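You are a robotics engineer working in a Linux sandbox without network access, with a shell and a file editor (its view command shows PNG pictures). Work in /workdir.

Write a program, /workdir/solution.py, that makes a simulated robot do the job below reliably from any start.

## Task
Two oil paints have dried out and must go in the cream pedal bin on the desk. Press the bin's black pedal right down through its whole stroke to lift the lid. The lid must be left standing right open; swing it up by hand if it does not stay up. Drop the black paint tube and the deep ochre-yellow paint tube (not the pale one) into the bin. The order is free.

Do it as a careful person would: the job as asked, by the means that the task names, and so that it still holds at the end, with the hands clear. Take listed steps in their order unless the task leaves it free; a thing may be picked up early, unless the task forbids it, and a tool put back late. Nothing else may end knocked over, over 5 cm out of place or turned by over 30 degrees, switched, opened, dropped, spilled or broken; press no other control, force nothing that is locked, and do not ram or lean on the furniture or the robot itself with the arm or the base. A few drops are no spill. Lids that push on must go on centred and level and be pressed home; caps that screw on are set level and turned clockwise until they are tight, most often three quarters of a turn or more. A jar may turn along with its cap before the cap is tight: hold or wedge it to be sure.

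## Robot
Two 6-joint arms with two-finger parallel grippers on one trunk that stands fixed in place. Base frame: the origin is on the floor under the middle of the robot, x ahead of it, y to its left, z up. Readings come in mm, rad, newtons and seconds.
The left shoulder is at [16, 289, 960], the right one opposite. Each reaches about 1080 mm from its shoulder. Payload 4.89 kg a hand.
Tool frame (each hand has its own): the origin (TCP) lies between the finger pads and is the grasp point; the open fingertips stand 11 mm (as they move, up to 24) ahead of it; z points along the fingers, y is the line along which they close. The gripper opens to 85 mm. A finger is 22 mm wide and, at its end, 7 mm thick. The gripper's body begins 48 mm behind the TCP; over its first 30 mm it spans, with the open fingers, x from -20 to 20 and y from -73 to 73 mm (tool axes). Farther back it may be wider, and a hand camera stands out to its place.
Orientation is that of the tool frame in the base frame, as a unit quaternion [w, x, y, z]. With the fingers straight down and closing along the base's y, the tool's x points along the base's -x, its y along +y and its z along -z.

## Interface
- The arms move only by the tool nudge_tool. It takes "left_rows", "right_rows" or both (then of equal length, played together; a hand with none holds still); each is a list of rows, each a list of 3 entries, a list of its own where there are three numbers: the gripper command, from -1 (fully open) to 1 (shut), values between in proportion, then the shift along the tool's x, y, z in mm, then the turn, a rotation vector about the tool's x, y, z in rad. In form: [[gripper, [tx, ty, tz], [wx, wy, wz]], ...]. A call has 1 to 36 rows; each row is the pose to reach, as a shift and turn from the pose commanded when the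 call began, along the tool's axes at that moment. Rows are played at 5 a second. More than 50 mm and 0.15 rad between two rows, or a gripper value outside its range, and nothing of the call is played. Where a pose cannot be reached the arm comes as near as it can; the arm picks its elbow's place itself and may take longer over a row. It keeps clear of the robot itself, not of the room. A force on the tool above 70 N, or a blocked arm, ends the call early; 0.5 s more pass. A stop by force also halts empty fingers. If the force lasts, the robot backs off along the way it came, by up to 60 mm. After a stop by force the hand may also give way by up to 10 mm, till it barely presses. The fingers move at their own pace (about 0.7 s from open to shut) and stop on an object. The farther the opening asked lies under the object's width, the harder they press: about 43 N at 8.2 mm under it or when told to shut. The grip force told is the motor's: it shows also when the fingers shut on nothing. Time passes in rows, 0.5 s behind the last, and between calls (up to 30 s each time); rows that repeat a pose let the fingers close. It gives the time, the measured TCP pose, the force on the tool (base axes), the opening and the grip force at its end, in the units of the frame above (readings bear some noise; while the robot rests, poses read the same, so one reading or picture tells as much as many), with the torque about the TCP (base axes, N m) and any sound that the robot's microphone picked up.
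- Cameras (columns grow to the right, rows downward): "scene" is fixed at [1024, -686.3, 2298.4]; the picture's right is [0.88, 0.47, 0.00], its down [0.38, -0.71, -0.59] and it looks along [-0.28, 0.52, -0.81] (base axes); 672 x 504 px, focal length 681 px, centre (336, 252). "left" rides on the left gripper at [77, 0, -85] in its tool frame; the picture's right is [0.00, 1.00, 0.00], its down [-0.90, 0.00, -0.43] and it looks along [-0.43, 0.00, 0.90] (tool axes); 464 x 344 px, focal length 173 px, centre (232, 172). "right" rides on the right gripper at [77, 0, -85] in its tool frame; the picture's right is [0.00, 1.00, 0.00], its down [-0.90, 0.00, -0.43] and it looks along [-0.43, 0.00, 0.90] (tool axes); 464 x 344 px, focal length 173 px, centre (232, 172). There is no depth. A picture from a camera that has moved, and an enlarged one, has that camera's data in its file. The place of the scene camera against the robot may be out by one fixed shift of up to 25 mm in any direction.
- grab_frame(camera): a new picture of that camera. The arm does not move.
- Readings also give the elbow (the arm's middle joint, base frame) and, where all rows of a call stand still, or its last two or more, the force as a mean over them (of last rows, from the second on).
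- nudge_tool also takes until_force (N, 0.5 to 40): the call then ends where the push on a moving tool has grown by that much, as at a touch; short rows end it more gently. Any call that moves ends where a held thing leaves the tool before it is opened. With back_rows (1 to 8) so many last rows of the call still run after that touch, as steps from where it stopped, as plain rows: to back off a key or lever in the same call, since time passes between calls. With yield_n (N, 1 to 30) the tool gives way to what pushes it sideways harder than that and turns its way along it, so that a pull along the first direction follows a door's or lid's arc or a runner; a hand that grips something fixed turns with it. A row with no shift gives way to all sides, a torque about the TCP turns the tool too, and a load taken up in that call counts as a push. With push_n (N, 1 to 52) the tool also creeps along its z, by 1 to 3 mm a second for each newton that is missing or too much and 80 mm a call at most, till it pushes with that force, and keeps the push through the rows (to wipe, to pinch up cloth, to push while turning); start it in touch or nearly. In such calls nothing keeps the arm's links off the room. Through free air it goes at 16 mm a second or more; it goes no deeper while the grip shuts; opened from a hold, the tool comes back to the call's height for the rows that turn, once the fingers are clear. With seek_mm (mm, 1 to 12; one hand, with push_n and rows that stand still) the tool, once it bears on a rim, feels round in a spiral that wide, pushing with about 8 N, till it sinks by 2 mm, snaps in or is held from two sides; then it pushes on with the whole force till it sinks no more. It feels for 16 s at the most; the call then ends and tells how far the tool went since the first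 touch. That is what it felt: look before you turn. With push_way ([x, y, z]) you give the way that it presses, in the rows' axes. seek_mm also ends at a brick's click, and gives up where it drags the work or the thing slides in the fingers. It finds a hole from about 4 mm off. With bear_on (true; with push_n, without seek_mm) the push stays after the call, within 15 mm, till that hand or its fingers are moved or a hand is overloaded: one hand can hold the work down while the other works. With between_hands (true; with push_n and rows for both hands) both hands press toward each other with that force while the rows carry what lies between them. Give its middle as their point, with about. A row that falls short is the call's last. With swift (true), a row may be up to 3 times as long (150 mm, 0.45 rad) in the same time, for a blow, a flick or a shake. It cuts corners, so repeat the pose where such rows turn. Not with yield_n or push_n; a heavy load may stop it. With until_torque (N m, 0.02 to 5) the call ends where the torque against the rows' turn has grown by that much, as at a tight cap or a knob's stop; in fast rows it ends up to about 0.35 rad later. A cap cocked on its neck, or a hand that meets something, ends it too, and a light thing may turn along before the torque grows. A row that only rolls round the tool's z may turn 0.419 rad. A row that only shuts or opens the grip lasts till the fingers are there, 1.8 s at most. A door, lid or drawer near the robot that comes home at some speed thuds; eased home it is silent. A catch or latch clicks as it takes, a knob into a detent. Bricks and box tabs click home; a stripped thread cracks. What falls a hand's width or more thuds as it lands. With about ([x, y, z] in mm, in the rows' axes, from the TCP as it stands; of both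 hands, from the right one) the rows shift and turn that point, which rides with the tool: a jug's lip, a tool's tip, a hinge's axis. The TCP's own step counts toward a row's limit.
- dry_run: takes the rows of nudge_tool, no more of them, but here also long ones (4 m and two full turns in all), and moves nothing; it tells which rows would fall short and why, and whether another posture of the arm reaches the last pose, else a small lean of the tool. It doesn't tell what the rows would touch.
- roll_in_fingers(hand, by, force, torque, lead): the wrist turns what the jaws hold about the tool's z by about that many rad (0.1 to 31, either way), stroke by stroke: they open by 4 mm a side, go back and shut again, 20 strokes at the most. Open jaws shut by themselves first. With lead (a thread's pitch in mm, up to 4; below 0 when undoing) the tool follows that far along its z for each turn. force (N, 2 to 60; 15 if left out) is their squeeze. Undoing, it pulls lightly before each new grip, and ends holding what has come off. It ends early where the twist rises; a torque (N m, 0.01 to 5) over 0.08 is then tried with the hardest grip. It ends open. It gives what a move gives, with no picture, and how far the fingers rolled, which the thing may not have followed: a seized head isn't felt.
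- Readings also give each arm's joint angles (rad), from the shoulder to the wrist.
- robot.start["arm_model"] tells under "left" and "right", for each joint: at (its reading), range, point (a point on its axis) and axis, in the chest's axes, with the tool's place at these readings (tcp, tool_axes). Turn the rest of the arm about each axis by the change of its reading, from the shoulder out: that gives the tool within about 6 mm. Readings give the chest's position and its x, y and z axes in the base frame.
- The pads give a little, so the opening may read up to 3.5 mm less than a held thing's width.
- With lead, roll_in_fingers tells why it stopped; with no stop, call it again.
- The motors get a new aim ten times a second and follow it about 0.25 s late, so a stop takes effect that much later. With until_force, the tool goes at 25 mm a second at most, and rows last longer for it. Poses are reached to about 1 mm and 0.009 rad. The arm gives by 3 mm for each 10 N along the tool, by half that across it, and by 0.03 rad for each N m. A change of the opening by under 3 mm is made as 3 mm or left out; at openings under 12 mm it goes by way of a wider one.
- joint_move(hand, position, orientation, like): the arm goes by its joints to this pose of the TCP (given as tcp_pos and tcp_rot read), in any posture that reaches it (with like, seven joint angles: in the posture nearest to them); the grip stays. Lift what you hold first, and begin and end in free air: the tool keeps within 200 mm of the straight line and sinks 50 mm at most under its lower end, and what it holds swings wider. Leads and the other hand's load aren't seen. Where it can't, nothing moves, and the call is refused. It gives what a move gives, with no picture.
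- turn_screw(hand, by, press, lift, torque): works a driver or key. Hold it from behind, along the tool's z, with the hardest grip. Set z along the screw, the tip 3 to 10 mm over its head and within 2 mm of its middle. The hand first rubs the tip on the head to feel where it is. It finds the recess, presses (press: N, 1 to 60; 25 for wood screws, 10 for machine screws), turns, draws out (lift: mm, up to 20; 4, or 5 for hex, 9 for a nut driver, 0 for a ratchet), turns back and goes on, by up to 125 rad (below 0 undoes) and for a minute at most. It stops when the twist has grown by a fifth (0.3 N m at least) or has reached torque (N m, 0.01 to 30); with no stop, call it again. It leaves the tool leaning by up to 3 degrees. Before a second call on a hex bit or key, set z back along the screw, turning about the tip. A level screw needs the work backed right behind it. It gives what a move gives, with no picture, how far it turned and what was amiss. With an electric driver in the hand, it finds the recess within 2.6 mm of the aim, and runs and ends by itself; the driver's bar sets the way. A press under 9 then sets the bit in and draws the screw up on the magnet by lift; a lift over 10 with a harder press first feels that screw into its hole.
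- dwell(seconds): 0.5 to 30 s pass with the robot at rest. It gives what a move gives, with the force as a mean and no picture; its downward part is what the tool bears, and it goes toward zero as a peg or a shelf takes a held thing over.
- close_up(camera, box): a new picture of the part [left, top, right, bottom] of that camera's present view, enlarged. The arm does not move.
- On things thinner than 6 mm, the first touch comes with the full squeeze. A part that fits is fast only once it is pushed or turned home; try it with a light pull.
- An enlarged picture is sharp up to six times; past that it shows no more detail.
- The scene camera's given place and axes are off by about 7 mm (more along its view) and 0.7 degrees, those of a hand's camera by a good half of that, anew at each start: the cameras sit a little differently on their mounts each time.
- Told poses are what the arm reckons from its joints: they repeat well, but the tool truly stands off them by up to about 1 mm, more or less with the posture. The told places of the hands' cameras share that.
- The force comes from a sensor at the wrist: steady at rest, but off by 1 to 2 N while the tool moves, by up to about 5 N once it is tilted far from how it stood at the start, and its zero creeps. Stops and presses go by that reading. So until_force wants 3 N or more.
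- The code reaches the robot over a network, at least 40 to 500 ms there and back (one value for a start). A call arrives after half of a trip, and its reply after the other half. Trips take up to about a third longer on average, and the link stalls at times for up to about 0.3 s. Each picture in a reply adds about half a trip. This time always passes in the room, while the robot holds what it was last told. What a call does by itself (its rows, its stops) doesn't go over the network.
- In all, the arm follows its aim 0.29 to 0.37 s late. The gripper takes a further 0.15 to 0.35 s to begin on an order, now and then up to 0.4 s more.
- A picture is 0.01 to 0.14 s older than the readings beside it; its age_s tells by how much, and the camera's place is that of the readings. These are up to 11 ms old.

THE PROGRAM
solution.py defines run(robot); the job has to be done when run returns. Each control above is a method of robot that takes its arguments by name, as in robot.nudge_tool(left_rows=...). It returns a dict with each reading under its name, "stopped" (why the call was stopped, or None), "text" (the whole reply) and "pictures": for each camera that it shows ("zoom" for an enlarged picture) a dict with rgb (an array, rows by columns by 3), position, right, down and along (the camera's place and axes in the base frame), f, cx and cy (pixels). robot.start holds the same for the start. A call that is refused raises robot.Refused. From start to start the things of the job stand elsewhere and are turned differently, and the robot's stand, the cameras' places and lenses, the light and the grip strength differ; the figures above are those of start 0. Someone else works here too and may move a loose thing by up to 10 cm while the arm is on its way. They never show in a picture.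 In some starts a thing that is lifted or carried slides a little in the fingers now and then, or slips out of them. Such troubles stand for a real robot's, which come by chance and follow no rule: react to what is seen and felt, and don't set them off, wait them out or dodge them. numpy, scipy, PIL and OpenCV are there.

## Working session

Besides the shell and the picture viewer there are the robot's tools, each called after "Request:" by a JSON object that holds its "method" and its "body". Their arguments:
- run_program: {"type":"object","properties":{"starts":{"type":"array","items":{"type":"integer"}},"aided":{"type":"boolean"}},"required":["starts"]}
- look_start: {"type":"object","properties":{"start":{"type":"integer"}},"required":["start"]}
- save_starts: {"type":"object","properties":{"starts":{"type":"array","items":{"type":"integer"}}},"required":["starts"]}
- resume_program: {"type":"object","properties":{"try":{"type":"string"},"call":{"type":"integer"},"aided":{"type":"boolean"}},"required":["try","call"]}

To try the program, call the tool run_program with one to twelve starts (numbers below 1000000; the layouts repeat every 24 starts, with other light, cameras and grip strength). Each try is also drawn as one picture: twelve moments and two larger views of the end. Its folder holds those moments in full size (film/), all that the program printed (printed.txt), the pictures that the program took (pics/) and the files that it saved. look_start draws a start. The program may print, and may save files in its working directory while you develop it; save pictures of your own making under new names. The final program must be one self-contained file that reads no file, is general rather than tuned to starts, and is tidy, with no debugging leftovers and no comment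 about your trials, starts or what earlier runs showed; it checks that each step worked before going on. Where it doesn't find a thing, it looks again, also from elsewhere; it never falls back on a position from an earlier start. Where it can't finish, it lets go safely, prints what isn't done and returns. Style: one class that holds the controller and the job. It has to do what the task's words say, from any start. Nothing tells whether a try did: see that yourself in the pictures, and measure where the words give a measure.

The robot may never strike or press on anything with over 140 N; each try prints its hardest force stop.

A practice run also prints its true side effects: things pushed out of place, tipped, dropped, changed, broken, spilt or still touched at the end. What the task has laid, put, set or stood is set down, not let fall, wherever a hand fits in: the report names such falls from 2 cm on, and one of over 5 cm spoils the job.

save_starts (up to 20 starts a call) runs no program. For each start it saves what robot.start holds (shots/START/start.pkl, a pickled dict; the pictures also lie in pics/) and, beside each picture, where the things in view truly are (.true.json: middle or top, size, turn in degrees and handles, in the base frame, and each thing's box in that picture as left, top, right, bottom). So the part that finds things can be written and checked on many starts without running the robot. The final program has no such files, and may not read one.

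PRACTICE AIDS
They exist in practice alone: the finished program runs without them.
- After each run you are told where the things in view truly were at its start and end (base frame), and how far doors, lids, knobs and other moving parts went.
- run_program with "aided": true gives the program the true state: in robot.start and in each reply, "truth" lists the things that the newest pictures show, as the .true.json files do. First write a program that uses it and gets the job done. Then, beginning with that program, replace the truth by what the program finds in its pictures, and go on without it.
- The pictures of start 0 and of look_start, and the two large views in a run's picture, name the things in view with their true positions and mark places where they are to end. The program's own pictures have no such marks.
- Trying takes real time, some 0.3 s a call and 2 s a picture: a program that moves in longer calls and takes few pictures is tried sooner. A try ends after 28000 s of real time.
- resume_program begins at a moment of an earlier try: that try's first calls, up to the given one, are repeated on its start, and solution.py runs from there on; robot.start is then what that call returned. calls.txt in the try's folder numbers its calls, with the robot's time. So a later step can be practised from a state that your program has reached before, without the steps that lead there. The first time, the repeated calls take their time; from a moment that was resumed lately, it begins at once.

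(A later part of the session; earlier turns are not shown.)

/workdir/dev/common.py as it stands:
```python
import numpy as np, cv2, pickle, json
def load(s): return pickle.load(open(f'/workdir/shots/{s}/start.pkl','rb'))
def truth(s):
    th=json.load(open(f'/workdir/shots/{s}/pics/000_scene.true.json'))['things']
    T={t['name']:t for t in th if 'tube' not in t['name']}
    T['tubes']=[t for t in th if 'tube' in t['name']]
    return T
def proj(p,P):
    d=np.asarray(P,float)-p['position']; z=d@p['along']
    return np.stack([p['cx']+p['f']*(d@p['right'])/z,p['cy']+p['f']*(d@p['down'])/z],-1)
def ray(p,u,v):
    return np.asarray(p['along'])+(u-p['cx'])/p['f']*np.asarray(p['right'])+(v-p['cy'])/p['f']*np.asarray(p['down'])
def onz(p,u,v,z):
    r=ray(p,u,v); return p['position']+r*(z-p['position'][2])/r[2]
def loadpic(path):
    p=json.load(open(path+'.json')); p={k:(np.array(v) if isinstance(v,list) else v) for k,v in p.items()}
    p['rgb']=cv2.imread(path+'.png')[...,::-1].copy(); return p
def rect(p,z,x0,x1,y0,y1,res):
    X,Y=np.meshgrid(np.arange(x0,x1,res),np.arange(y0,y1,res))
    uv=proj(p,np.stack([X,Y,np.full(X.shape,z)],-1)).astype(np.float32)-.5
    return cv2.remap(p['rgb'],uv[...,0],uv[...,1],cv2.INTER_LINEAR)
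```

View /workdir/dev/v.png

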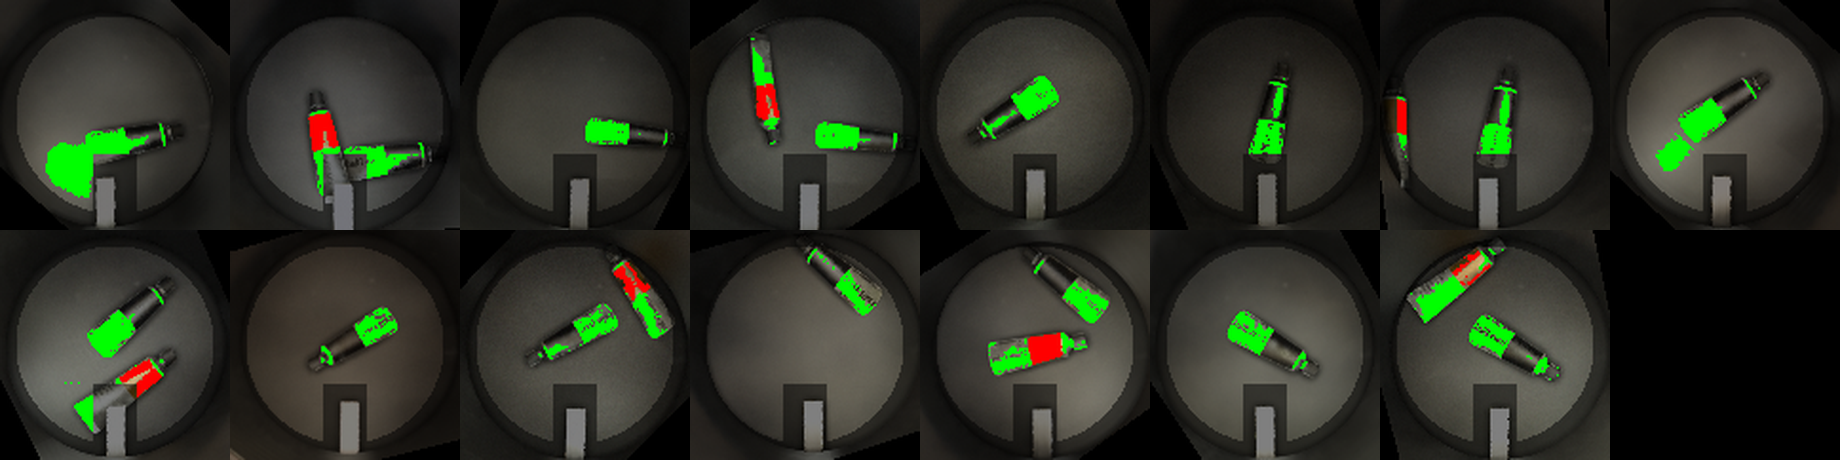

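```bash
cd /workdir/dev; wc -l p*.py dbg.py mock.py; cat p1_geometry.py
```

```text
  238 p1_geometry.py
  220 p2_vision.py
  202 p3_plan.py
  163 p4_move.py
  167 p5_job.py
   62 dbg.py
   82 mock.py
 1134 total
"""Open the pedal bin on the desk and drop the black and the ochre paint tube into it.

Lengths are in mm and angles in rad. Places are in the base frame, unless they are said to be in
the tool's frame or in the bin's (x towards the pedal, origin on the floor under its middle).
"""
from collections import namedtuple

import cv2
import numpy as np
from scipy.spatial.transform import Rotation, Slerp

X, Y, UP = np.eye(3)
HANDS = ("left", "right")
COLOURS = ("black", "ochre")
OTHER = {"left": "right", "right": "left"}
MIRROR = {"left": np.array([1, 1, 1]), "right": np.array([1, -1, 1])}

# The left arm; the right one is its mirror image.
SHOULDER = np.array([60.0, 420.0, 960.0])
UPPER_ARM, FOREARM, WRIST_SIDE, WRIST_AHEAD, HAND_LENGTH = 425.0, 392.0, 134.0, 100.0, 242.0
JOINT_LOW = np.array([-2.8, -1.5, 0.14, -1.0, 0.3, -3.0])
JOINT_HIGH = np.array([2.8, 1.85, 2.75, 4.6, 2.8, 3.0])
JOINT_WEIGHT = np.array([1.0, 1.0, 0.7, 0.5, 0.5, 0.3])
FULL_OPENING = 85.0
HAND_CAMERA = np.array([77.0, 0.0, -85.0])
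ROW_SHIFT, ROW_TURN, CALL_ROWS, CALL_TURN = 45.0, 0.115, 36, 2.1

# Balls that cover the arm: offset to the side, way along upper arm, forearm and wrist; radius.
ARM_BALLS = np.array(
    [[0, 0, 0, 0, 68], [-70, 0, 0, 0, 62], [-148, 0, 0, 0, 68]]
    + [[-138, s, 0, 0, 54] for s in (85, 170, 255, 340)]
    + [[-148, 425, 0, 0, 68], [-75, 425, 0, 0, 62], [-15, 425, 10, 0, 62]]
    + [[-7, 425, s, 0, 47] for s in (85, 145, 205, 265, 325)]
    + [[3, 425, 392, 0, 52], [-65, 425, 392, 0, 44], [-134, 425, 392, -10, 52],
       [-134, 425, 392, 50, 44]], float)
INNER_BALLS = 15
# Balls that cover wrist, gripper body, camera and the box opposite to it, in the tool's frame.
BODY_BALLS = np.array(
    [[0, 0, -252, 52], [0, 0, -200, 45], [0, 0, -160, 44], [0, 0, -120, 43], [0, 0, -82, 42],
     [82, 0, -92, 23], [55, 0, -105, 16], [-47, 0, -87, 29]], float)
PALM_BALLS = np.array([[0, y, -62, 26] for y in (-25, 0, 25)], float)
NO_BALLS = np.zeros((0, 4))
ALL_TURNS = np.radians(np.arange(-180, 180, 0.5))
MAST_X, MAST_RADIUS = -80.0, 90.0

DESK_Z = 780.0
BIN_RADIUS, RIM_Z = 126.0, 1125.0
WALL_RADIUS, WALL_FOOT, WALL_TOP = 124.0, 804.0, 1115.0
HINGE = np.array([-125.0, 0.0, 1129.0])
LID_RADIUS, LID_DOME, TAB_REACH, TAB_STEP = 125.0, 34.0, 273.0, 3.0
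LID_BY_PEDAL, LID_OPEN, LID_OVERRUN = np.radians(68), np.radians(94), 7.0
PEDAL_TOP, PEDAL_STROKE = np.array([151.0, 0.0, 824.0]), 30.0
TUBE_Z, TUBE_WIDTH, TUBE_OPENING, TUBE_SQUEEZE = 789.0, 28.0, 66.0, 8.0
LID_STANDING = np.radians(86)

# The least scores at which things count as seen.
BIN_SEEN, PEDAL_SEEN, PEDAL_NEAR, TUBE_HINTED, TUBE_SEEN = 0.25, 0.2, 0.3, 0.22, 0.4

Bin = namedtuple("Bin", "place turn")
Tube = namedtuple("Tube", "place turn score")
Stroke = namedtuple("Stroke", "cost hand joints")


def unit(v):
    return v / np.linalg.norm(v, axis=-1, keepdims=True)


def dot(a, b):
    return (a * b).sum(-1, keepdims=True)


def heading(turn, rise=0.0):
    """Unit vectors, turned about the vertical from x and raised above the level."""
    turn, rise = np.broadcast_arrays(turn, rise)
    return np.stack([np.cos(turn) * np.cos(rise), np.sin(turn) * np.cos(rise), np.sin(rise)], -1)


def bearing(v):
    return np.arctan2(v[1], v[0])


def wrap(angle):
    return (angle + np.pi) % (2 * np.pi) - np.pi


def level_distance(a, b):
    return np.linalg.norm((a - b)[..., :2], axis=-1)


def cheapest(strokes):
    return min(filter(None, strokes), key=lambda stroke: stroke.cost, default=None)


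def require(outcome, trouble):
    """Hands on an outcome, or breaks off the present step if there is none."""
    if outcome is None or (np.isscalar(outcome) and not outcome):
        raise RuntimeError(trouble)
    return outcome


def rotation(vector):
    vector = np.asarray(vector, float)
    return Rotation.from_rotvec(vector.reshape(-1, 3)).as_matrix().reshape(vector.shape + (3,))


def apply(axes, v):
    return (axes * np.asarray(v)[..., None, :]).sum(-1)


def tool_axes(z, roll):
    """Axes of a tool that points along z; with no roll its x points as low as it can."""
    x = unit(z * z[..., 2:] - UP)
    return np.stack([x, np.cross(z, x), z], -1) @ rotation(np.asarray(roll)[..., None] * UP)


def from_bin(pose, points):
    return pose.place + np.asarray(points, float) @ rotation(pose.turn * UP).T


def into_bin(pose, points):
    return (points - pose.place) @ rotation(pose.turn * UP)


def on_lid(angle, out, across=0.0, above=0.0):
    """A point of the lid in the bin's frame: out from the hinge, across, above its underside."""
    angle, out, across, above = np.broadcast_arrays(angle, out, across, above)
    c, s = np.cos(angle), np.sin(angle)
    return HINGE + np.stack([out * c - above * s, across, out * s + above * c], -1)


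def tip_reach(opening):
    """How far the fingertips stand ahead of the TCP."""
    return np.sqrt(57.15 ** 2 - (opening / 2 - 5.5) ** 2) - 32.9


def leading_tip(axes, way, opening=0.0):
    """The corner of the fingertips that is foremost along way, from the TCP, in base axes."""
    lean = np.clip(8 * apply(np.swapaxes(axes, -1, -2), way), -1, 1)
    return apply(axes, lean * [11, opening / 2 + 7, 0] + tip_reach(opening) * UP)


def finger_balls(opening):
    """Balls that cover the linkages (first four) and the fingers, in the tool's frame."""
    half, tip = opening / 2, tip_reach(opening)
    balls = [[0, 40 + half / 4, -58, 25], [0, half + 18, tip - 52, 21],
             [0, half + 4, tip - 28, 13], [0, half + 3, tip - 10, 12]]
    return np.array([[x, s * y, z, r] for x, y, z, r in balls for s in (1, -1)], float)


def forward(hand, joints):
    """TCP, tool axes and the centres of ARM_BALLS at these joint angles."""
    pan, lift, elbow, pitch, swivel, roll = np.moveaxis(np.asarray(joints), -1, 0)[..., None]
    ahead, side = np.cos(pan) * X - np.sin(pan) * Y, np.sin(pan) * X + np.cos(pan) * Y
    upper, fore, wrist = (np.sin(a) * ahead + np.cos(a) * UP
                          for a in (lift, lift + elbow, lift + elbow - pitch + np.pi / 2))
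    z = -np.cos(swivel) * side - np.sin(swivel) * np.cross(wrist, side)
    x = np.sin(roll) * np.cross(z, wrist) - np.cos(roll) * wrist
    links = np.stack([side, upper, fore, wrist], -2)
    tcp = SHOULDER + [-WRIST_SIDE, UPPER_ARM, FOREARM, WRIST_AHEAD] @ links + HAND_LENGTH * z
    balls = SHOULDER + ARM_BALLS[:, :4] @ links
    tcp, x, z, balls = (v * MIRROR[hand] for v in (tcp, x, z, balls))
    return tcp, np.stack([x, np.cross(z, x), z], -1), balls


def inverse(hand, tcp, axes):
    """Joint angles for these poses, with the elbow up; NaN where they are out of reach."""
    tcp, x, z = np.broadcast_arrays(*(v * MIRROR[hand] for v in (tcp, axes[..., 0], axes[..., 2])))
    centre = tcp - HAND_LENGTH * z - SHOULDER
    cx, cy = centre[..., :1], centre[..., 1:2]
    with np.errstate(invalid="ignore", divide="ignore"):
        pan = -np.arctan2(cy, cx) - np.arcsin(WRIST_SIDE / np.hypot(cx, cy))
        ahead, side = np.cos(pan) * X - np.sin(pan) * Y, np.sin(pan) * X + np.cos(pan) * Y
        swivel = np.arccos(-dot(z, side))
        wrist = unit(np.cross(z, side))
        out, high = (dot(centre - WRIST_AHEAD * wrist, v) for v in (ahead, UP))
        elbow = np.arccos((out ** 2 + high ** 2 - UPPER_ARM ** 2 - FOREARM ** 2)
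                          / (2 * UPPER_ARM * FOREARM))
        lift = np.arctan2(out, high) - np.arctan2(FOREARM * np.sin(elbow),
                                                  UPPER_ARM + FOREARM * np.cos(elbow))
        pitch = lift + elbow + np.arctan2(wrist[..., 2:], dot(wrist, ahead))
        pitch = (pitch + 1.35) % (2 * np.pi) - 1.35
        roll = np.arctan2(dot(x, np.cross(z, wrist)), -dot(x, wrist))
    joints = np.concatenate([pan, lift, elbow, pitch, swivel, roll], -1)
    return np.where(within_limits(joints)[..., None], joints, np.nan)


def within_limits(joints):
    return ((joints >= JOINT_LOW) & (joints <= JOINT_HIGH)).all(-1)


def cover(hand, joints, hand_balls):
    """Centres and radii of the balls that cover an arm with its hand."""
    tcp, axes, arm = forward(hand, joints)
    centres = tcp[..., None, :] + hand_balls[:, :3] @ np.swapaxes(axes, -1, -2)
    return np.concatenate([arm, centres], -2), np.concatenate([ARM_BALLS[:, 4], hand_balls[:, 3]])


def ball_distance(points, centres, radii):
    """Distance of points from the nearest of some balls."""
    squares = (dot(points, points) - 2 * points @ np.swapaxes(centres, -1, -2)
               + (centres ** 2).sum(-1)[..., None, :])
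    return (np.sqrt(abs(squares)) - radii).min(-1)


def beyond(*excess):
    """Signed distance from a convex solid, given how far each of its bounds is exceeded."""
    outside = np.sqrt(sum(np.maximum(e, 0) ** 2 for e in excess))
    return outside + np.minimum(np.maximum.reduce(excess), 0)


def bin_distance(pose, lid, points):
    """Distances of points from the bin's body, its lid and its pedal."""
    x, y, z = np.moveaxis(into_bin(pose, points), -1, 0)
    body = beyond(np.hypot(x, y) - BIN_RADIUS, z - RIM_Z)
    pedal = beyond(abs(x - PEDAL_TOP[0]) - 24, abs(y) - 48, z - PEDAL_TOP[2])
    x, z = x - HINGE[0], z - HINGE[2]
    out, above = x * np.cos(lid) + z * np.sin(lid), z * np.cos(lid) - x * np.sin(lid)
    radial = np.hypot(out - LID_RADIUS, y)
    dome = LID_DOME - 20 * np.minimum(radial / LID_RADIUS, 1) ** 4
    disc = beyond(radial - LID_RADIUS, -above, above - dome)
    tab = beyond(abs(out - TAB_REACH + 15) - 15, abs(y) - 38, abs(above - TAB_STEP - 3) - 3)
    return body, np.minimum(disc, tab), pedal


def bare_hand(opening):
    """Balls that cover a hand, without the fingers that are meant to touch something."""
    return np.vstack([BODY_BALLS, finger_balls(opening)[:4]])


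def grasp_height(axes):
    """The TCP's height over the desk at which fingers that shut on a tube just clear the desk."""
    return 0.7 - np.minimum(*(leading_tip(axes, -UP, w)[..., 2] for w in (TUBE_WIDTH, TUBE_OPENING)))


def tube_balls(tube, tcp, axes):
    """Balls that cover a tube once it is gripped at this pose, in the tool's frame."""
    middle, axis = (tube.place - tcp) @ axes * [1, 0, 1], unit(heading(tube.turn) @ axes * [1, 0, 1])
    return np.array([[*(middle + s * axis), 24] for s in (-44, 0, 44)])
```

```bash
cd /workdir/dev; cat p2_vision.py
```

```text
# -------------------------------------------------------------------- pictures

def project(picture, points):
    """Pixel columns and rows of points; far outside the picture for those behind the camera."""
    local = (points - picture["position"]) @ np.array([picture[k] for k in ("right", "down", "along")]).T
    pixels = picture["f"] * local[..., :2] / np.maximum(local[..., 2:], 1) + [picture["cx"], picture["cy"]]
    return np.where(local[..., 2:] > 1, pixels - 0.5, -1e4)


def read(picture, image, points):
    """The values of image at the pixels of points; NaN outside it."""
    pixels = project(picture, points).reshape(-1, 2).astype(np.float32)
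    grid = np.resize(pixels, (len(pixels) // 1024 + 1, 1024, 2))
    values = cv2.remap(image, grid, None, cv2.INTER_LINEAR, borderValue=(np.nan,) * 4)
    return values.reshape((-1,) + image.shape[2:])[:len(pixels)].reshape(points.shape[:-1] + image.shape[2:])


def log_colours(picture):
    """The logarithms of a picture's colours, with NaN where the robot hides the view."""
    colours = np.log(picture["rgb"].astype(np.float32) + 10)
    colours[picture["hidden"]] = np.nan
    return colours


def ball_mask(picture, centres, radii):
    """The pixels that these balls cover."""
    mask = np.zeros(picture["rgb"].shape[:2], np.uint8)
    around = np.linspace(0, 2 * np.pi, 20, endpoint=False)[:, None]
    for centre, radius in zip(centres, radii):
        sight = centre - picture["position"]
        if sight @ picture["along"] > 1.2 * radius:
            first = unit(np.cross(sight, picture["down"]))
            rim = centre + radius * (np.cos(around) * first + np.sin(around) * np.cross(unit(sight), first))
            cv2.fillConvexPoly(mask, project(picture, rim).astype(np.int32), 1)
    return mask > 0


def hull_mask(picture, points):
    """The pixels that the convex hull of these points covers."""
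    mask = np.zeros(picture["rgb"].shape[:2], np.uint8)
    pixels = project(picture, points)
    pixels = pixels[(pixels != -1e4).all(-1)]
    if len(pixels) > 2:
        cv2.fillConvexPoly(mask, cv2.convexHull(pixels.astype(np.int32)), 1)
    return mask > 0


def ramp(value, low, high):
    return np.clip((value - low) / (high - low), 0, 1)


def grid(*axes):
    return np.stack(np.meshgrid(*axes, indexing="ij"), -1).reshape(-1, len(axes))


def span(reach, step):
    return np.arange(-round(reach / step), round(reach / step) + 1) * float(step)


def mean_seen(values, least):
    """The mean of the values that are not NaN, made up with zeros to a share of least."""
    return np.nansum(values, -1) / np.maximum(np.isfinite(values).sum(-1), least * values.shape[-1])


# -------------------------------------------------------------------- finding the bin

def ring_score(picture, light, dark, places, margin):
    """How well bins at these places fit the black rim and foot that border the cream wall."""
    sight = picture["position"] - places
    facing = np.arccos(np.minimum(BIN_RADIUS / np.hypot(sight[:, :1], sight[:, 1:2]), 1))
    turns = np.arctan2(sight[:, 1:2], sight[:, :1]) + facing * np.linspace(-0.9, 0.9, 21)
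    wall = places[:, None] + WALL_RADIUS * heading(turns)
    scores = []
    for edge, way in ((WALL_TOP, 1), (WALL_FOOT, -1)):
        black = read(picture, dark, wall + (edge + way * min(margin, 5)) * UP)
        cream = read(picture, light, wall + (edge - way * margin) * UP)
        scores.append(mean_seen(np.tanh(np.maximum(cream - black, 0) / 0.7), 0.6))
    return np.sqrt(scores[0] * scores[1])


def locate_bin(picture, near=None, reach=130, free_height=False):
    """The place of the bin and a score up to 1; it is sought all over, unless near is given."""
    grey = log_colours(picture)[..., 1].copy()
    if near is None:
        places = grid(np.arange(250, 1200, 9.0), np.arange(-950, 950, 9.0), [0.0])
    else:
        places = near + grid(span(reach, 7), span(reach, 7), [0.0])
    distance = np.linalg.norm(places.mean(0) + RIM_Z * UP - picture["position"])
    size = 2 * max(1, round(6 * picture["f"] / distance)) + 1
    darkest = cv2.erode(grey, np.ones((size, size), np.uint8))
    rough = ring_score(picture, grey, darkest, places, 24)
    smooth = cv2.GaussianBlur(grey, (0, 0), max(0.5, 1.2 * picture["f"] / distance))
    found = []
    for _ in range(4):
        place = places[rough.argmax()]
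        rough[np.linalg.norm(places - place, axis=1) < 40] = 0
        sight = unit(picture["position"] - place - (DESK_Z + RIM_Z) / 2 * UP)
        for reach, step, margin in ((21, 3, 6), (4, 1, 3.5)):
            depths = span(3 * reach, 4 * step) if free_height else [0.0]
            trials = place + grid(span(reach, step), span(reach, step), depths) @ [X, Y, sight]
            scores = ring_score(picture, smooth, smooth, trials, margin)
            place = trials[scores.argmax()]
        found.append((place, scores.max()))
    return max(found, key=lambda item: item[1])


def plate_outline(near, far, half_width, levels, margin):
    """Points along the three free sides of a plate, margin beyond them, at two levels."""
    along, across = np.linspace(near, far - 8, 4), np.linspace(-0.75, 0.75, 7) * half_width
    outline = ([(a, side * (half_width + margin)) for a in along for side in (1, -1)]
               + [(far + margin, a) for a in across])
    return np.array([[(*point, z) for point in outline] for z in levels])


def behind_bin(picture, places, points):
    """Whether the body of a bin at these places hides these points from the camera."""
    way = unit(picture["position"] - points)
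    probes = (points - places)[..., None, :] + way[..., None, :] * np.arange(10, 420, 15.0)[:, None]
    return ((np.hypot(probes[..., 0], probes[..., 1]) < WALL_RADIUS) & (probes[..., 2] < RIM_Z + 20)).any(-1)


def locate_pedal(picture, places, turns, with_tab):
    """Of bins at these places and turns, the one that fits the black pedal (and tab) best; a score."""
    grey = cv2.GaussianBlur(log_colours(picture)[..., 1], (0, 0), 0.7)
    places, turns = np.broadcast_arrays(places, np.reshape(turns, (-1, 1)))
    plates = [(140, 174, 47, (814, 824)), (131, 148, 37, (1132, 1138))][:1 + with_tab]
    axes = rotation(turns * UP)[:, None, None]
    inside, outside = (places[:, None, None] + apply(axes, np.hstack([plate_outline(*p, margin) for p in plates]))
                       for margin in (-5, 6))
    contrast = np.tanh((read(picture, grey, outside).max(1) - read(picture, grey, inside).max(1)) / 0.6)
    contrast[behind_bin(picture, places[:, None], inside[:, 1])] = np.nan
    scores = mean_seen(contrast - 0.2, 0.7)
    best = scores.argmax()
    return Bin(places[best], turns[best, 0]), scores[best]


def lid_scores(picture, pose, angles):
    """How well a lid at each of these angles fits the edges and the black tab in a picture."""
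    colours = cv2.GaussianBlur(log_colours(picture), (0, 0), 0.7)
    around = np.linspace(-2.4, 2.4, 48)
    rim = from_bin(pose, on_lid(angles[:, None], LID_RADIUS * (1 + np.cos(around)), LID_RADIUS * np.sin(around)))
    outward = unit(np.cross(np.gradient(rim, axis=1), rim - picture["position"]))
    step = np.linalg.norm(read(picture, colours, rim + 4 * outward) - read(picture, colours, rim - 4 * outward), axis=-1)
    across = np.linspace(-30, 30, 7)
    tab, dome = (read(picture, colours[..., 1].copy(), from_bin(pose, on_lid(angles[:, None], out, across, 6)))
                 for out in (TAB_REACH - 10, TAB_REACH - 75))
    return mean_seen(np.tanh(step / 0.35), 0.6) + 0.4 * mean_seen(np.tanh((dome - tab) / 0.8), 0.6)


def mouth_share(picture, middle, radius):
    """How much of a disc at the rim's height is as dark as the bin's inside; NaN if it is hidden."""
    grey = log_colours(picture)[..., 1].copy()
    offsets = grid(span(radius, radius / 6), span(radius, radius / 6), [0.0])
    disc = offsets[np.linalg.norm(offsets, axis=1) <= radius] + [*middle[:2], RIM_Z]
    values = read(picture, grey, disc)
    values = values[np.isfinite(values)]
    return np.mean(values < np.log(75)) if len(values) > 12 else np.nan


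def bin_mask(picture, pose, lid):
    """The pixels that the bin, its lid and its pedal cover."""
    ring = heading(np.linspace(0, 2 * np.pi, 24))
    body = np.vstack([134 * ring + z * UP for z in (DESK_Z, RIM_Z + 10)])
    disc = np.vstack([on_lid(lid, LID_RADIUS + r * ring[:, 0], r * ring[:, 1], above)
                      for r, above in ((132, -4), (110, LID_DOME))])
    tab = on_lid(lid, *grid([240, TAB_REACH + 8], [-45, 45], [-3, 14]).T)
    pedal = grid([120, 182], [-55, 55], [805, 828])
    return np.any([hull_mask(picture, from_bin(pose, part)) for part in (body, disc, tab, pedal)], 0)


# -------------------------------------------------------------------- finding the tubes

def tube_templates(turn, cell):
    """Weights of a tube's colour band, label, cap and surroundings, seen from above."""
    offsets = span(78, cell)
    x, y = np.meshgrid(offsets, offsets, indexing="ij")
    along, across = x * np.cos(turn) + y * np.sin(turn), abs(y * np.cos(turn) - x * np.sin(turn))
    side = across - np.interp(along, [-46, -40, 57], [7, 12.5, 18.5])
    outside = beyond(side, abs(along) - 58)
    parts = (beyond(side, abs(along + 21.5) - 18), beyond(side, abs(along - 25) - 27),
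             beyond(side + 1, abs(along + 52) - 5), abs(outside - 10) - 7)
    weights = [ramp(part, cell / 2, -cell / 2).astype(np.float32) for part in parts]
    return [w / w.sum() for w in weights]


def locate_tubes(picture, colour, middle, reach, cell, turns):
    """Tubes of this colour within reach (x, y) of middle, the likeliest first, scored up to 1."""
    xs, ys = (m + span(r + 80, cell) for m, r in zip(middle, reach))
    places = grid(xs, ys, [TUBE_Z]).reshape(len(xs), len(ys), 3)
    pixels_per_cell = cell * picture["f"] / np.linalg.norm(places.mean((0, 1)) - picture["position"])
    smooth = cv2.GaussianBlur(log_colours(picture), (0, 0), max(0.3, 0.4 * pixels_per_cell))
    top = read(picture, smooth, places)
    seen = np.isfinite(top).all(-1)
    if seen.mean() < 0.02:
        return []
    top[~seen] = np.median(top[seen], axis=0)
    ground = cv2.medianBlur((top * 45).astype(np.uint8), 2 * round(62 / cell) + 1) / np.float32(45)
    red, green, blue = np.moveaxis(top - ground, -1, 0)
    white = ramp(blue - red, 0.05, 0.25) * ramp(green, -0.9, -0.45)
    ochre = ramp(red - blue, 0.3, 0.7) * ramp(red, -0.7, -0.4) * ramp(red - green, 0.6, 0.4)
    dark = ramp(green, -0.3, -0.85) * ramp(red - blue, 0.5, 0.2)
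    bare = ramp(abs(red - blue), 0.35, 0.15) * ramp(abs(green), 0.7, 0.35)
    wood = ramp(ground[..., 0] - ground[..., 2], 0.08, 0.2)
    maps = [ochre if colour == "ochre" else dark, white, ramp(green, -0.2, -0.8), np.where(seen, bare, 0.8)]
    best, best_turn = np.zeros(seen.shape), np.zeros(seen.shape)
    for turn in turns:
        band, label, cap, around = (np.maximum(cv2.filter2D(m.astype(np.float32), -1, w), 0)
                                    for m, w in zip(maps, tube_templates(turn, cell)))
        score = wood * np.sqrt(band * label) * around ** 2 * (0.6 + 0.4 * cap)
        best_turn[score > best] = turn
        best = np.maximum(best, score)
    best[(abs(places[..., :2] - middle[:2]) > reach).any(-1)] = 0
    tubes = []
    for _ in range(3):
        peak = np.unravel_index(best.argmax(), best.shape)
        tubes.append(Tube(places[peak], best_turn[peak], best[peak]))
        best[np.linalg.norm(places - places[peak], axis=-1) < 80] = 0
    return tubes
```

```bash
cd /workdir/dev; cat p3_plan.py
```

```text
class PaintDisposal:
    """Plans and makes the moves of both arms, and does the job with them."""

    def __init__(self, robot):
        self.robot = robot
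        self.readings = robot.start
        self.random = np.random.default_rng(0)
        self.opening = dict.fromkeys(HANDS, FULL_OPENING)
        self.load = dict.fromkeys(HANDS, NO_BALLS)
        self.rest = {}
        self.grasp = None
        self.hints = {colour: [] for colour in COLOURS}
        self.scene_shift = np.zeros(3)
        self.bin = None
        self.lid = 0.0
        self.pedal_pressed = False

    # ---------------------------------------------------------------- readings

    def joints(self, hand):
        return np.delete(self.readings[hand + "_joint angles"], 2)

    def pose(self, hand):
        w, x, y, z = self.readings[hand + "_tcp_rot"]
        return np.array(self.readings[hand + "_tcp_pos"]), Rotation.from_quat([x, y, z, w]).as_matrix()

    def force(self, hand):
        return np.array(self.readings[hand + "_wrist_force"])

    def hand_balls(self, hand):
        return np.vstack([BODY_BALLS, finger_balls(self.opening[hand]), self.load[hand]])

    # ---------------------------------------------------------------- planning

    def sample(self, count, *ranges):
        return [self.random.uniform(low, high, count) for low, high in ranges]

    def clearance(self, hand, joints, balls=None, lid=None, beside=None, pedal=True):
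        """The least gap between an arm and the desk, the bin or the rest of the robot.

        beside lists postures of the other arm to keep clear of, instead of its present one.
        """
        centres, radii = cover(hand, joints, self.hand_balls(hand) if balls is None else balls)
        gaps = [centres[..., 2] - DESK_Z,
                np.hypot(centres[..., 0] - MAST_X, centres[..., 1]) - MAST_RADIUS]
        if self.bin is not None:
            gaps += bin_distance(self.bin, self.lid if lid is None else lid, centres)[:2 + pedal]
        other = OTHER[hand]
        for posture in [self.joints(other)] if beside is None else beside:
            gaps.append(ball_distance(centres, *cover(other, posture, self.hand_balls(other))) - 25)
        gap = (np.minimum.reduce(gaps) - radii).min(-1)
        outer = slice(len(ARM_BALLS) + 2, None)
        own = ball_distance(centres[..., outer, :], centres[..., :INNER_BALLS, :], radii[:INNER_BALLS])
        return np.minimum(gap, (own - radii[outer]).min(-1))

    def best_stroke(self, hand, tcps, axes, cost, origin=None, least=10, ample=40, beside=None, **scene):
        """Of many runs of poses (tcps[run, step]), the cheapest that is in reach and clear.

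        The other arm is taken to be at rest, unless beside lists its postures.
        """
        joints = inverse(hand, tcps, axes)
        origin = self.joints(hand) if origin is None else origin
        beside = [self.rest[OTHER[hand]]] if beside is None else beside
        smooth = (abs(np.diff(joints, axis=1)) < 0.9).all((1, 2)) & np.isfinite(joints).all((1, 2))
        slack = np.minimum(joints - JOINT_LOW, JOINT_HIGH - joints).min(1)
        cost = (cost + 0.25 * np.linalg.norm((joints[:, 0] - origin) * JOINT_WEIGHT, axis=-1)
                + (np.maximum(0.3 - slack, 0) ** 2).sum(-1) * 8)
        order = np.flatnonzero(smooth & np.isfinite(cost))
        order = order[np.argsort(cost[order])]
        best = None
        for start in range(0, len(order), 150):
            batch = order[start:start + 150]
            if best is not None and best.cost < cost[batch[0]]:
                break
            gap = self.clearance(hand, joints[batch], beside=beside, **scene).min(-1)
            total = cost[batch] + 3 * np.maximum(1 - gap / ample, 0) ** 2
            total[gap < least] = np.inf
            if total.min() < (np.inf if best is None else best.cost):
                best = Stroke(total.min(), hand, joints[batch[total.argmin()]])
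        return best

    def route(self, hand, goal, toll=None):
        """Joint angles along a short and clear way to goal, or None; toll prices TCP places."""
        start = self.joints(hand)
        low, high = np.minimum(JOINT_LOW, start) - 1e-6, np.maximum(JOINT_HIGH, start) + 1e-6
        ends = self.clearance(hand, np.array([start, goal]))

        def path(bends, count):
            t = np.linspace(0, 1, count)[:, None]
            return np.clip(start + t * (goal - start) + np.sin(np.pi * t * [1, 2, 3]) @ bends, low, high)

        def price(bends):
            joints = path(bends, 19)
            tcp = forward(hand, joints)[0]
            lack = np.maximum(1 - self.clearance(hand, joints[:, 1:-1]) / 65, 0)
            return (np.linalg.norm(np.diff(joints, axis=1) * JOINT_WEIGHT, axis=-1).sum(-1)
                    + np.linalg.norm(np.diff(tcp, axis=1), axis=-1).sum(-1) / 500
                    + 20 * (lack ** 2).mean(-1) + 6 * lack.max(-1) ** 2
                    + (0 if toll is None else toll(tcp).mean(-1)))

        bends = np.zeros((3, 6))
        if toll is None and self.clearance(hand, path(bends, 60)).min() > min(50, ends.min() - 3):
            return path(bends, 60)
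        for boldness in (0.25, 0.5, 0.8):
            bends, spread = np.zeros((3, 6)), boldness / np.array([[1], [2], [4]]) * np.ones(6)
            for _ in range(14):
                trials = bends + spread * self.random.normal(size=(60, 3, 6))
                trials[0] = bends
                elite = trials[np.argsort(price(trials))[:8]]
                bends, spread = elite.mean(0), 0.5 * spread + 0.5 * elite.std(0)
            if self.clearance(hand, path(bends, 90)).min() > min(20, ends.min() - 5):
                return path(bends, 90)
        return None

    def plan_view(self, hand, target, turn, spread, rises, distances):
        """A pose whose camera sees target past the fingers, from about the direction turn."""
        off, rise, distance, roll, nod = self.sample(
            2500, (-spread, spread), rises, distances, (-np.pi, np.pi), (-0.15, 0.25))
        back = heading(turn + off, rise)
        axes = tool_axes(-back, roll) @ rotation(nod[:, None] * Y)
        tcps = target + back * distance[:, None] - axes @ HAND_CAMERA
        cost = 0.5 * (off / spread) ** 2 + (distance - distances[0]) / 300 + 5 * (nod - 0.18) ** 2
        return self.best_stroke(hand, tcps[:, None], axes[:, None], cost, least=45, ample=100)

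    def plan_press(self, hand):
        """Poses of the shut hand: clear of the pedal, over it, on it and at the end of its stroke."""
        lean, tilt, roll, across = self.sample(2500, (-1.4, 1.4), (0.3, 1.1), (-np.pi, np.pi), (-20, 20))
        axes = tool_axes(-heading(self.bin.turn + lean, np.pi / 2 - tilt), roll)
        touch = from_bin(self.bin, PEDAL_TOP + 3 * X + across[:, None] * Y) - leading_tip(axes, -UP)
        tcps = np.stack([touch + 40 * UP - 45 * axes[..., 2], touch + 20 * UP, touch,
                         touch - (PEDAL_STROKE + 3) * UP], 1)
        return self.best_stroke(hand, tcps, axes[:, None], tilt ** 2 + (across / 40) ** 2, least=14,
                                balls=bare_hand(0), lid=0.0, pedal=False)

    def plan_swing(self, hand, by_tab, beside=None):
        """Poses of the shut hand that swing the lid right open, by its tab or by its underside."""
        count = 5000
        off, veer, rise, dip, roll = self.sample(
            count, (-1.1, 1.1), (-0.4, 0.4), (-0.6, 0.5), (-0.3, 0.2), (-np.pi, np.pi))
        if by_tab:
            angles = np.radians([-5, -5, 0, 10, 20, 30, 40, 50, 60, 70, 78, 86, 94])
            out, across, above = np.full(count, TAB_REACH - 11), np.zeros(count), TAB_STEP
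            off, rise = 0.7 * off, 0.4 * abs(rise)
            cost = off ** 2
        else:
            angles = np.radians([56, 56, 68, 78, 86, 94])
            (out, across), above = self.sample(count, (100, 228), (-85, 85)), 0.0
            cost = ((228 - out) / 110) ** 2 + (across / 110) ** 2 + 0.6 * (off ** 2 + rise ** 2)
            cost[np.hypot(out - LID_RADIUS, across) > LID_RADIUS - 25] = np.inf
        share = (angles - angles[0]) / (angles[-1] - angles[0])
        z = heading(self.bin.turn + np.pi + off[:, None] + veer[:, None] * share,
                    rise[:, None] + dip[:, None] * share)
        axes = tool_axes(z, roll[:, None])
        push = heading(self.bin.turn + np.pi, np.pi / 2 - angles)
        spots = on_lid(angles, out[:, None], across[:, None], above)
        tcps = from_bin(self.bin, spots) - leading_tip(axes, push)
        tcps[:, 0] -= z[:, 0] * (60 if by_tab else 15)
        tcps[:, -1] += LID_OVERRUN * push[-1]
        lids = np.maximum(angles, 0 if by_tab else LID_BY_PEDAL)[:, None]
        return self.best_stroke(hand, tcps, axes, cost + veer ** 2 + dip ** 2, balls=bare_hand(0),
                                lid=lids, beside=beside)

    def plan_grasp(self, hand, tube):
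        """Poses of the open hand: well over a tube, just over it and round it."""
        count = 9000
        grip, skew, pitch, cant = self.sample(count, (-34, 2), (-0.55, 0.55), (-1, 1), (-0.4, 0.4))
        easy = np.where(np.arange(count) < count // 2, 0.3, 1)
        grip, skew, cant = (grip + 18) * easy - 18, skew * easy, cant * easy
        turn = tube.turn + skew + np.pi * self.random.integers(2, size=count)
        axes = (rotation(turn[:, None] * UP) @ rotation(cant[:, None] * X)
                @ rotation((np.pi + pitch)[:, None] * Y))
        z = axes[..., 2]
        tcp = tube.place + grip[:, None] * heading(tube.turn) - (tip_reach(TUBE_WIDTH) - 11) * z
        tcp[:, 2] = DESK_Z + grasp_height(axes)
        tcps = np.stack([tcp + 60 * UP - 55 * z, tcp + 30 * UP - 10 * z, tcp], 1)
        cost = pitch ** 2 + 5 * skew ** 2 + 10 * cant ** 2 + ((grip + 18) / 25) ** 2
        return self.best_stroke(hand, tcps, axes[:, None], cost, least=8, ample=35,
                                balls=bare_hand(TUBE_OPENING))

    def plan_drop(self, hand, load, origin=None):
        """A pose that holds the load low over the bin's mouth, free to fall from the fingers."""
        turn, rise, cant, side, radius, height = self.sample(
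            6000, (-2, 2), (-np.pi / 2, -0.05), (-0.25, 0.25), (-np.pi, np.pi), (0, 45), (35, 150))
        flip = np.pi * self.random.integers(2, size=len(turn))
        axes = tool_axes(heading(turn, rise), cant + flip)
        middle = self.bin.place + radius[:, None] * heading(side) + (RIM_Z + height)[:, None] * UP
        tcps = middle - apply(axes, load[:, :3].mean(0))
        cost = (radius / 40) ** 2 + height / 120 + 0.3 * (rise + np.pi / 2) ** 2 + 3 * cant ** 2
        balls = np.vstack([BODY_BALLS, finger_balls(TUBE_OPENING), load])
        return self.best_stroke(hand, tcps[:, None], axes[:, None], cost, origin=origin, least=14,
                                balls=balls)

    def plan_rest(self, hand):
        """A pose in which the hand hangs at its own side, away from the work."""
        x, y, z, turn = self.sample(300, (250, 450), (380, 600), (1150, 1300), (-np.pi, np.pi))
        tcps = np.stack([x, y, z], -1) * MIRROR[hand]
        axes = rotation(turn[:, None] * UP) @ rotation(np.pi * Y)
        cost = ((x - 330) ** 2 + (y - 480) ** 2) / 100 ** 2
        return self.best_stroke(hand, tcps[:, None], axes[:, None], cost, least=40, ample=120,
                                beside=[])
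```

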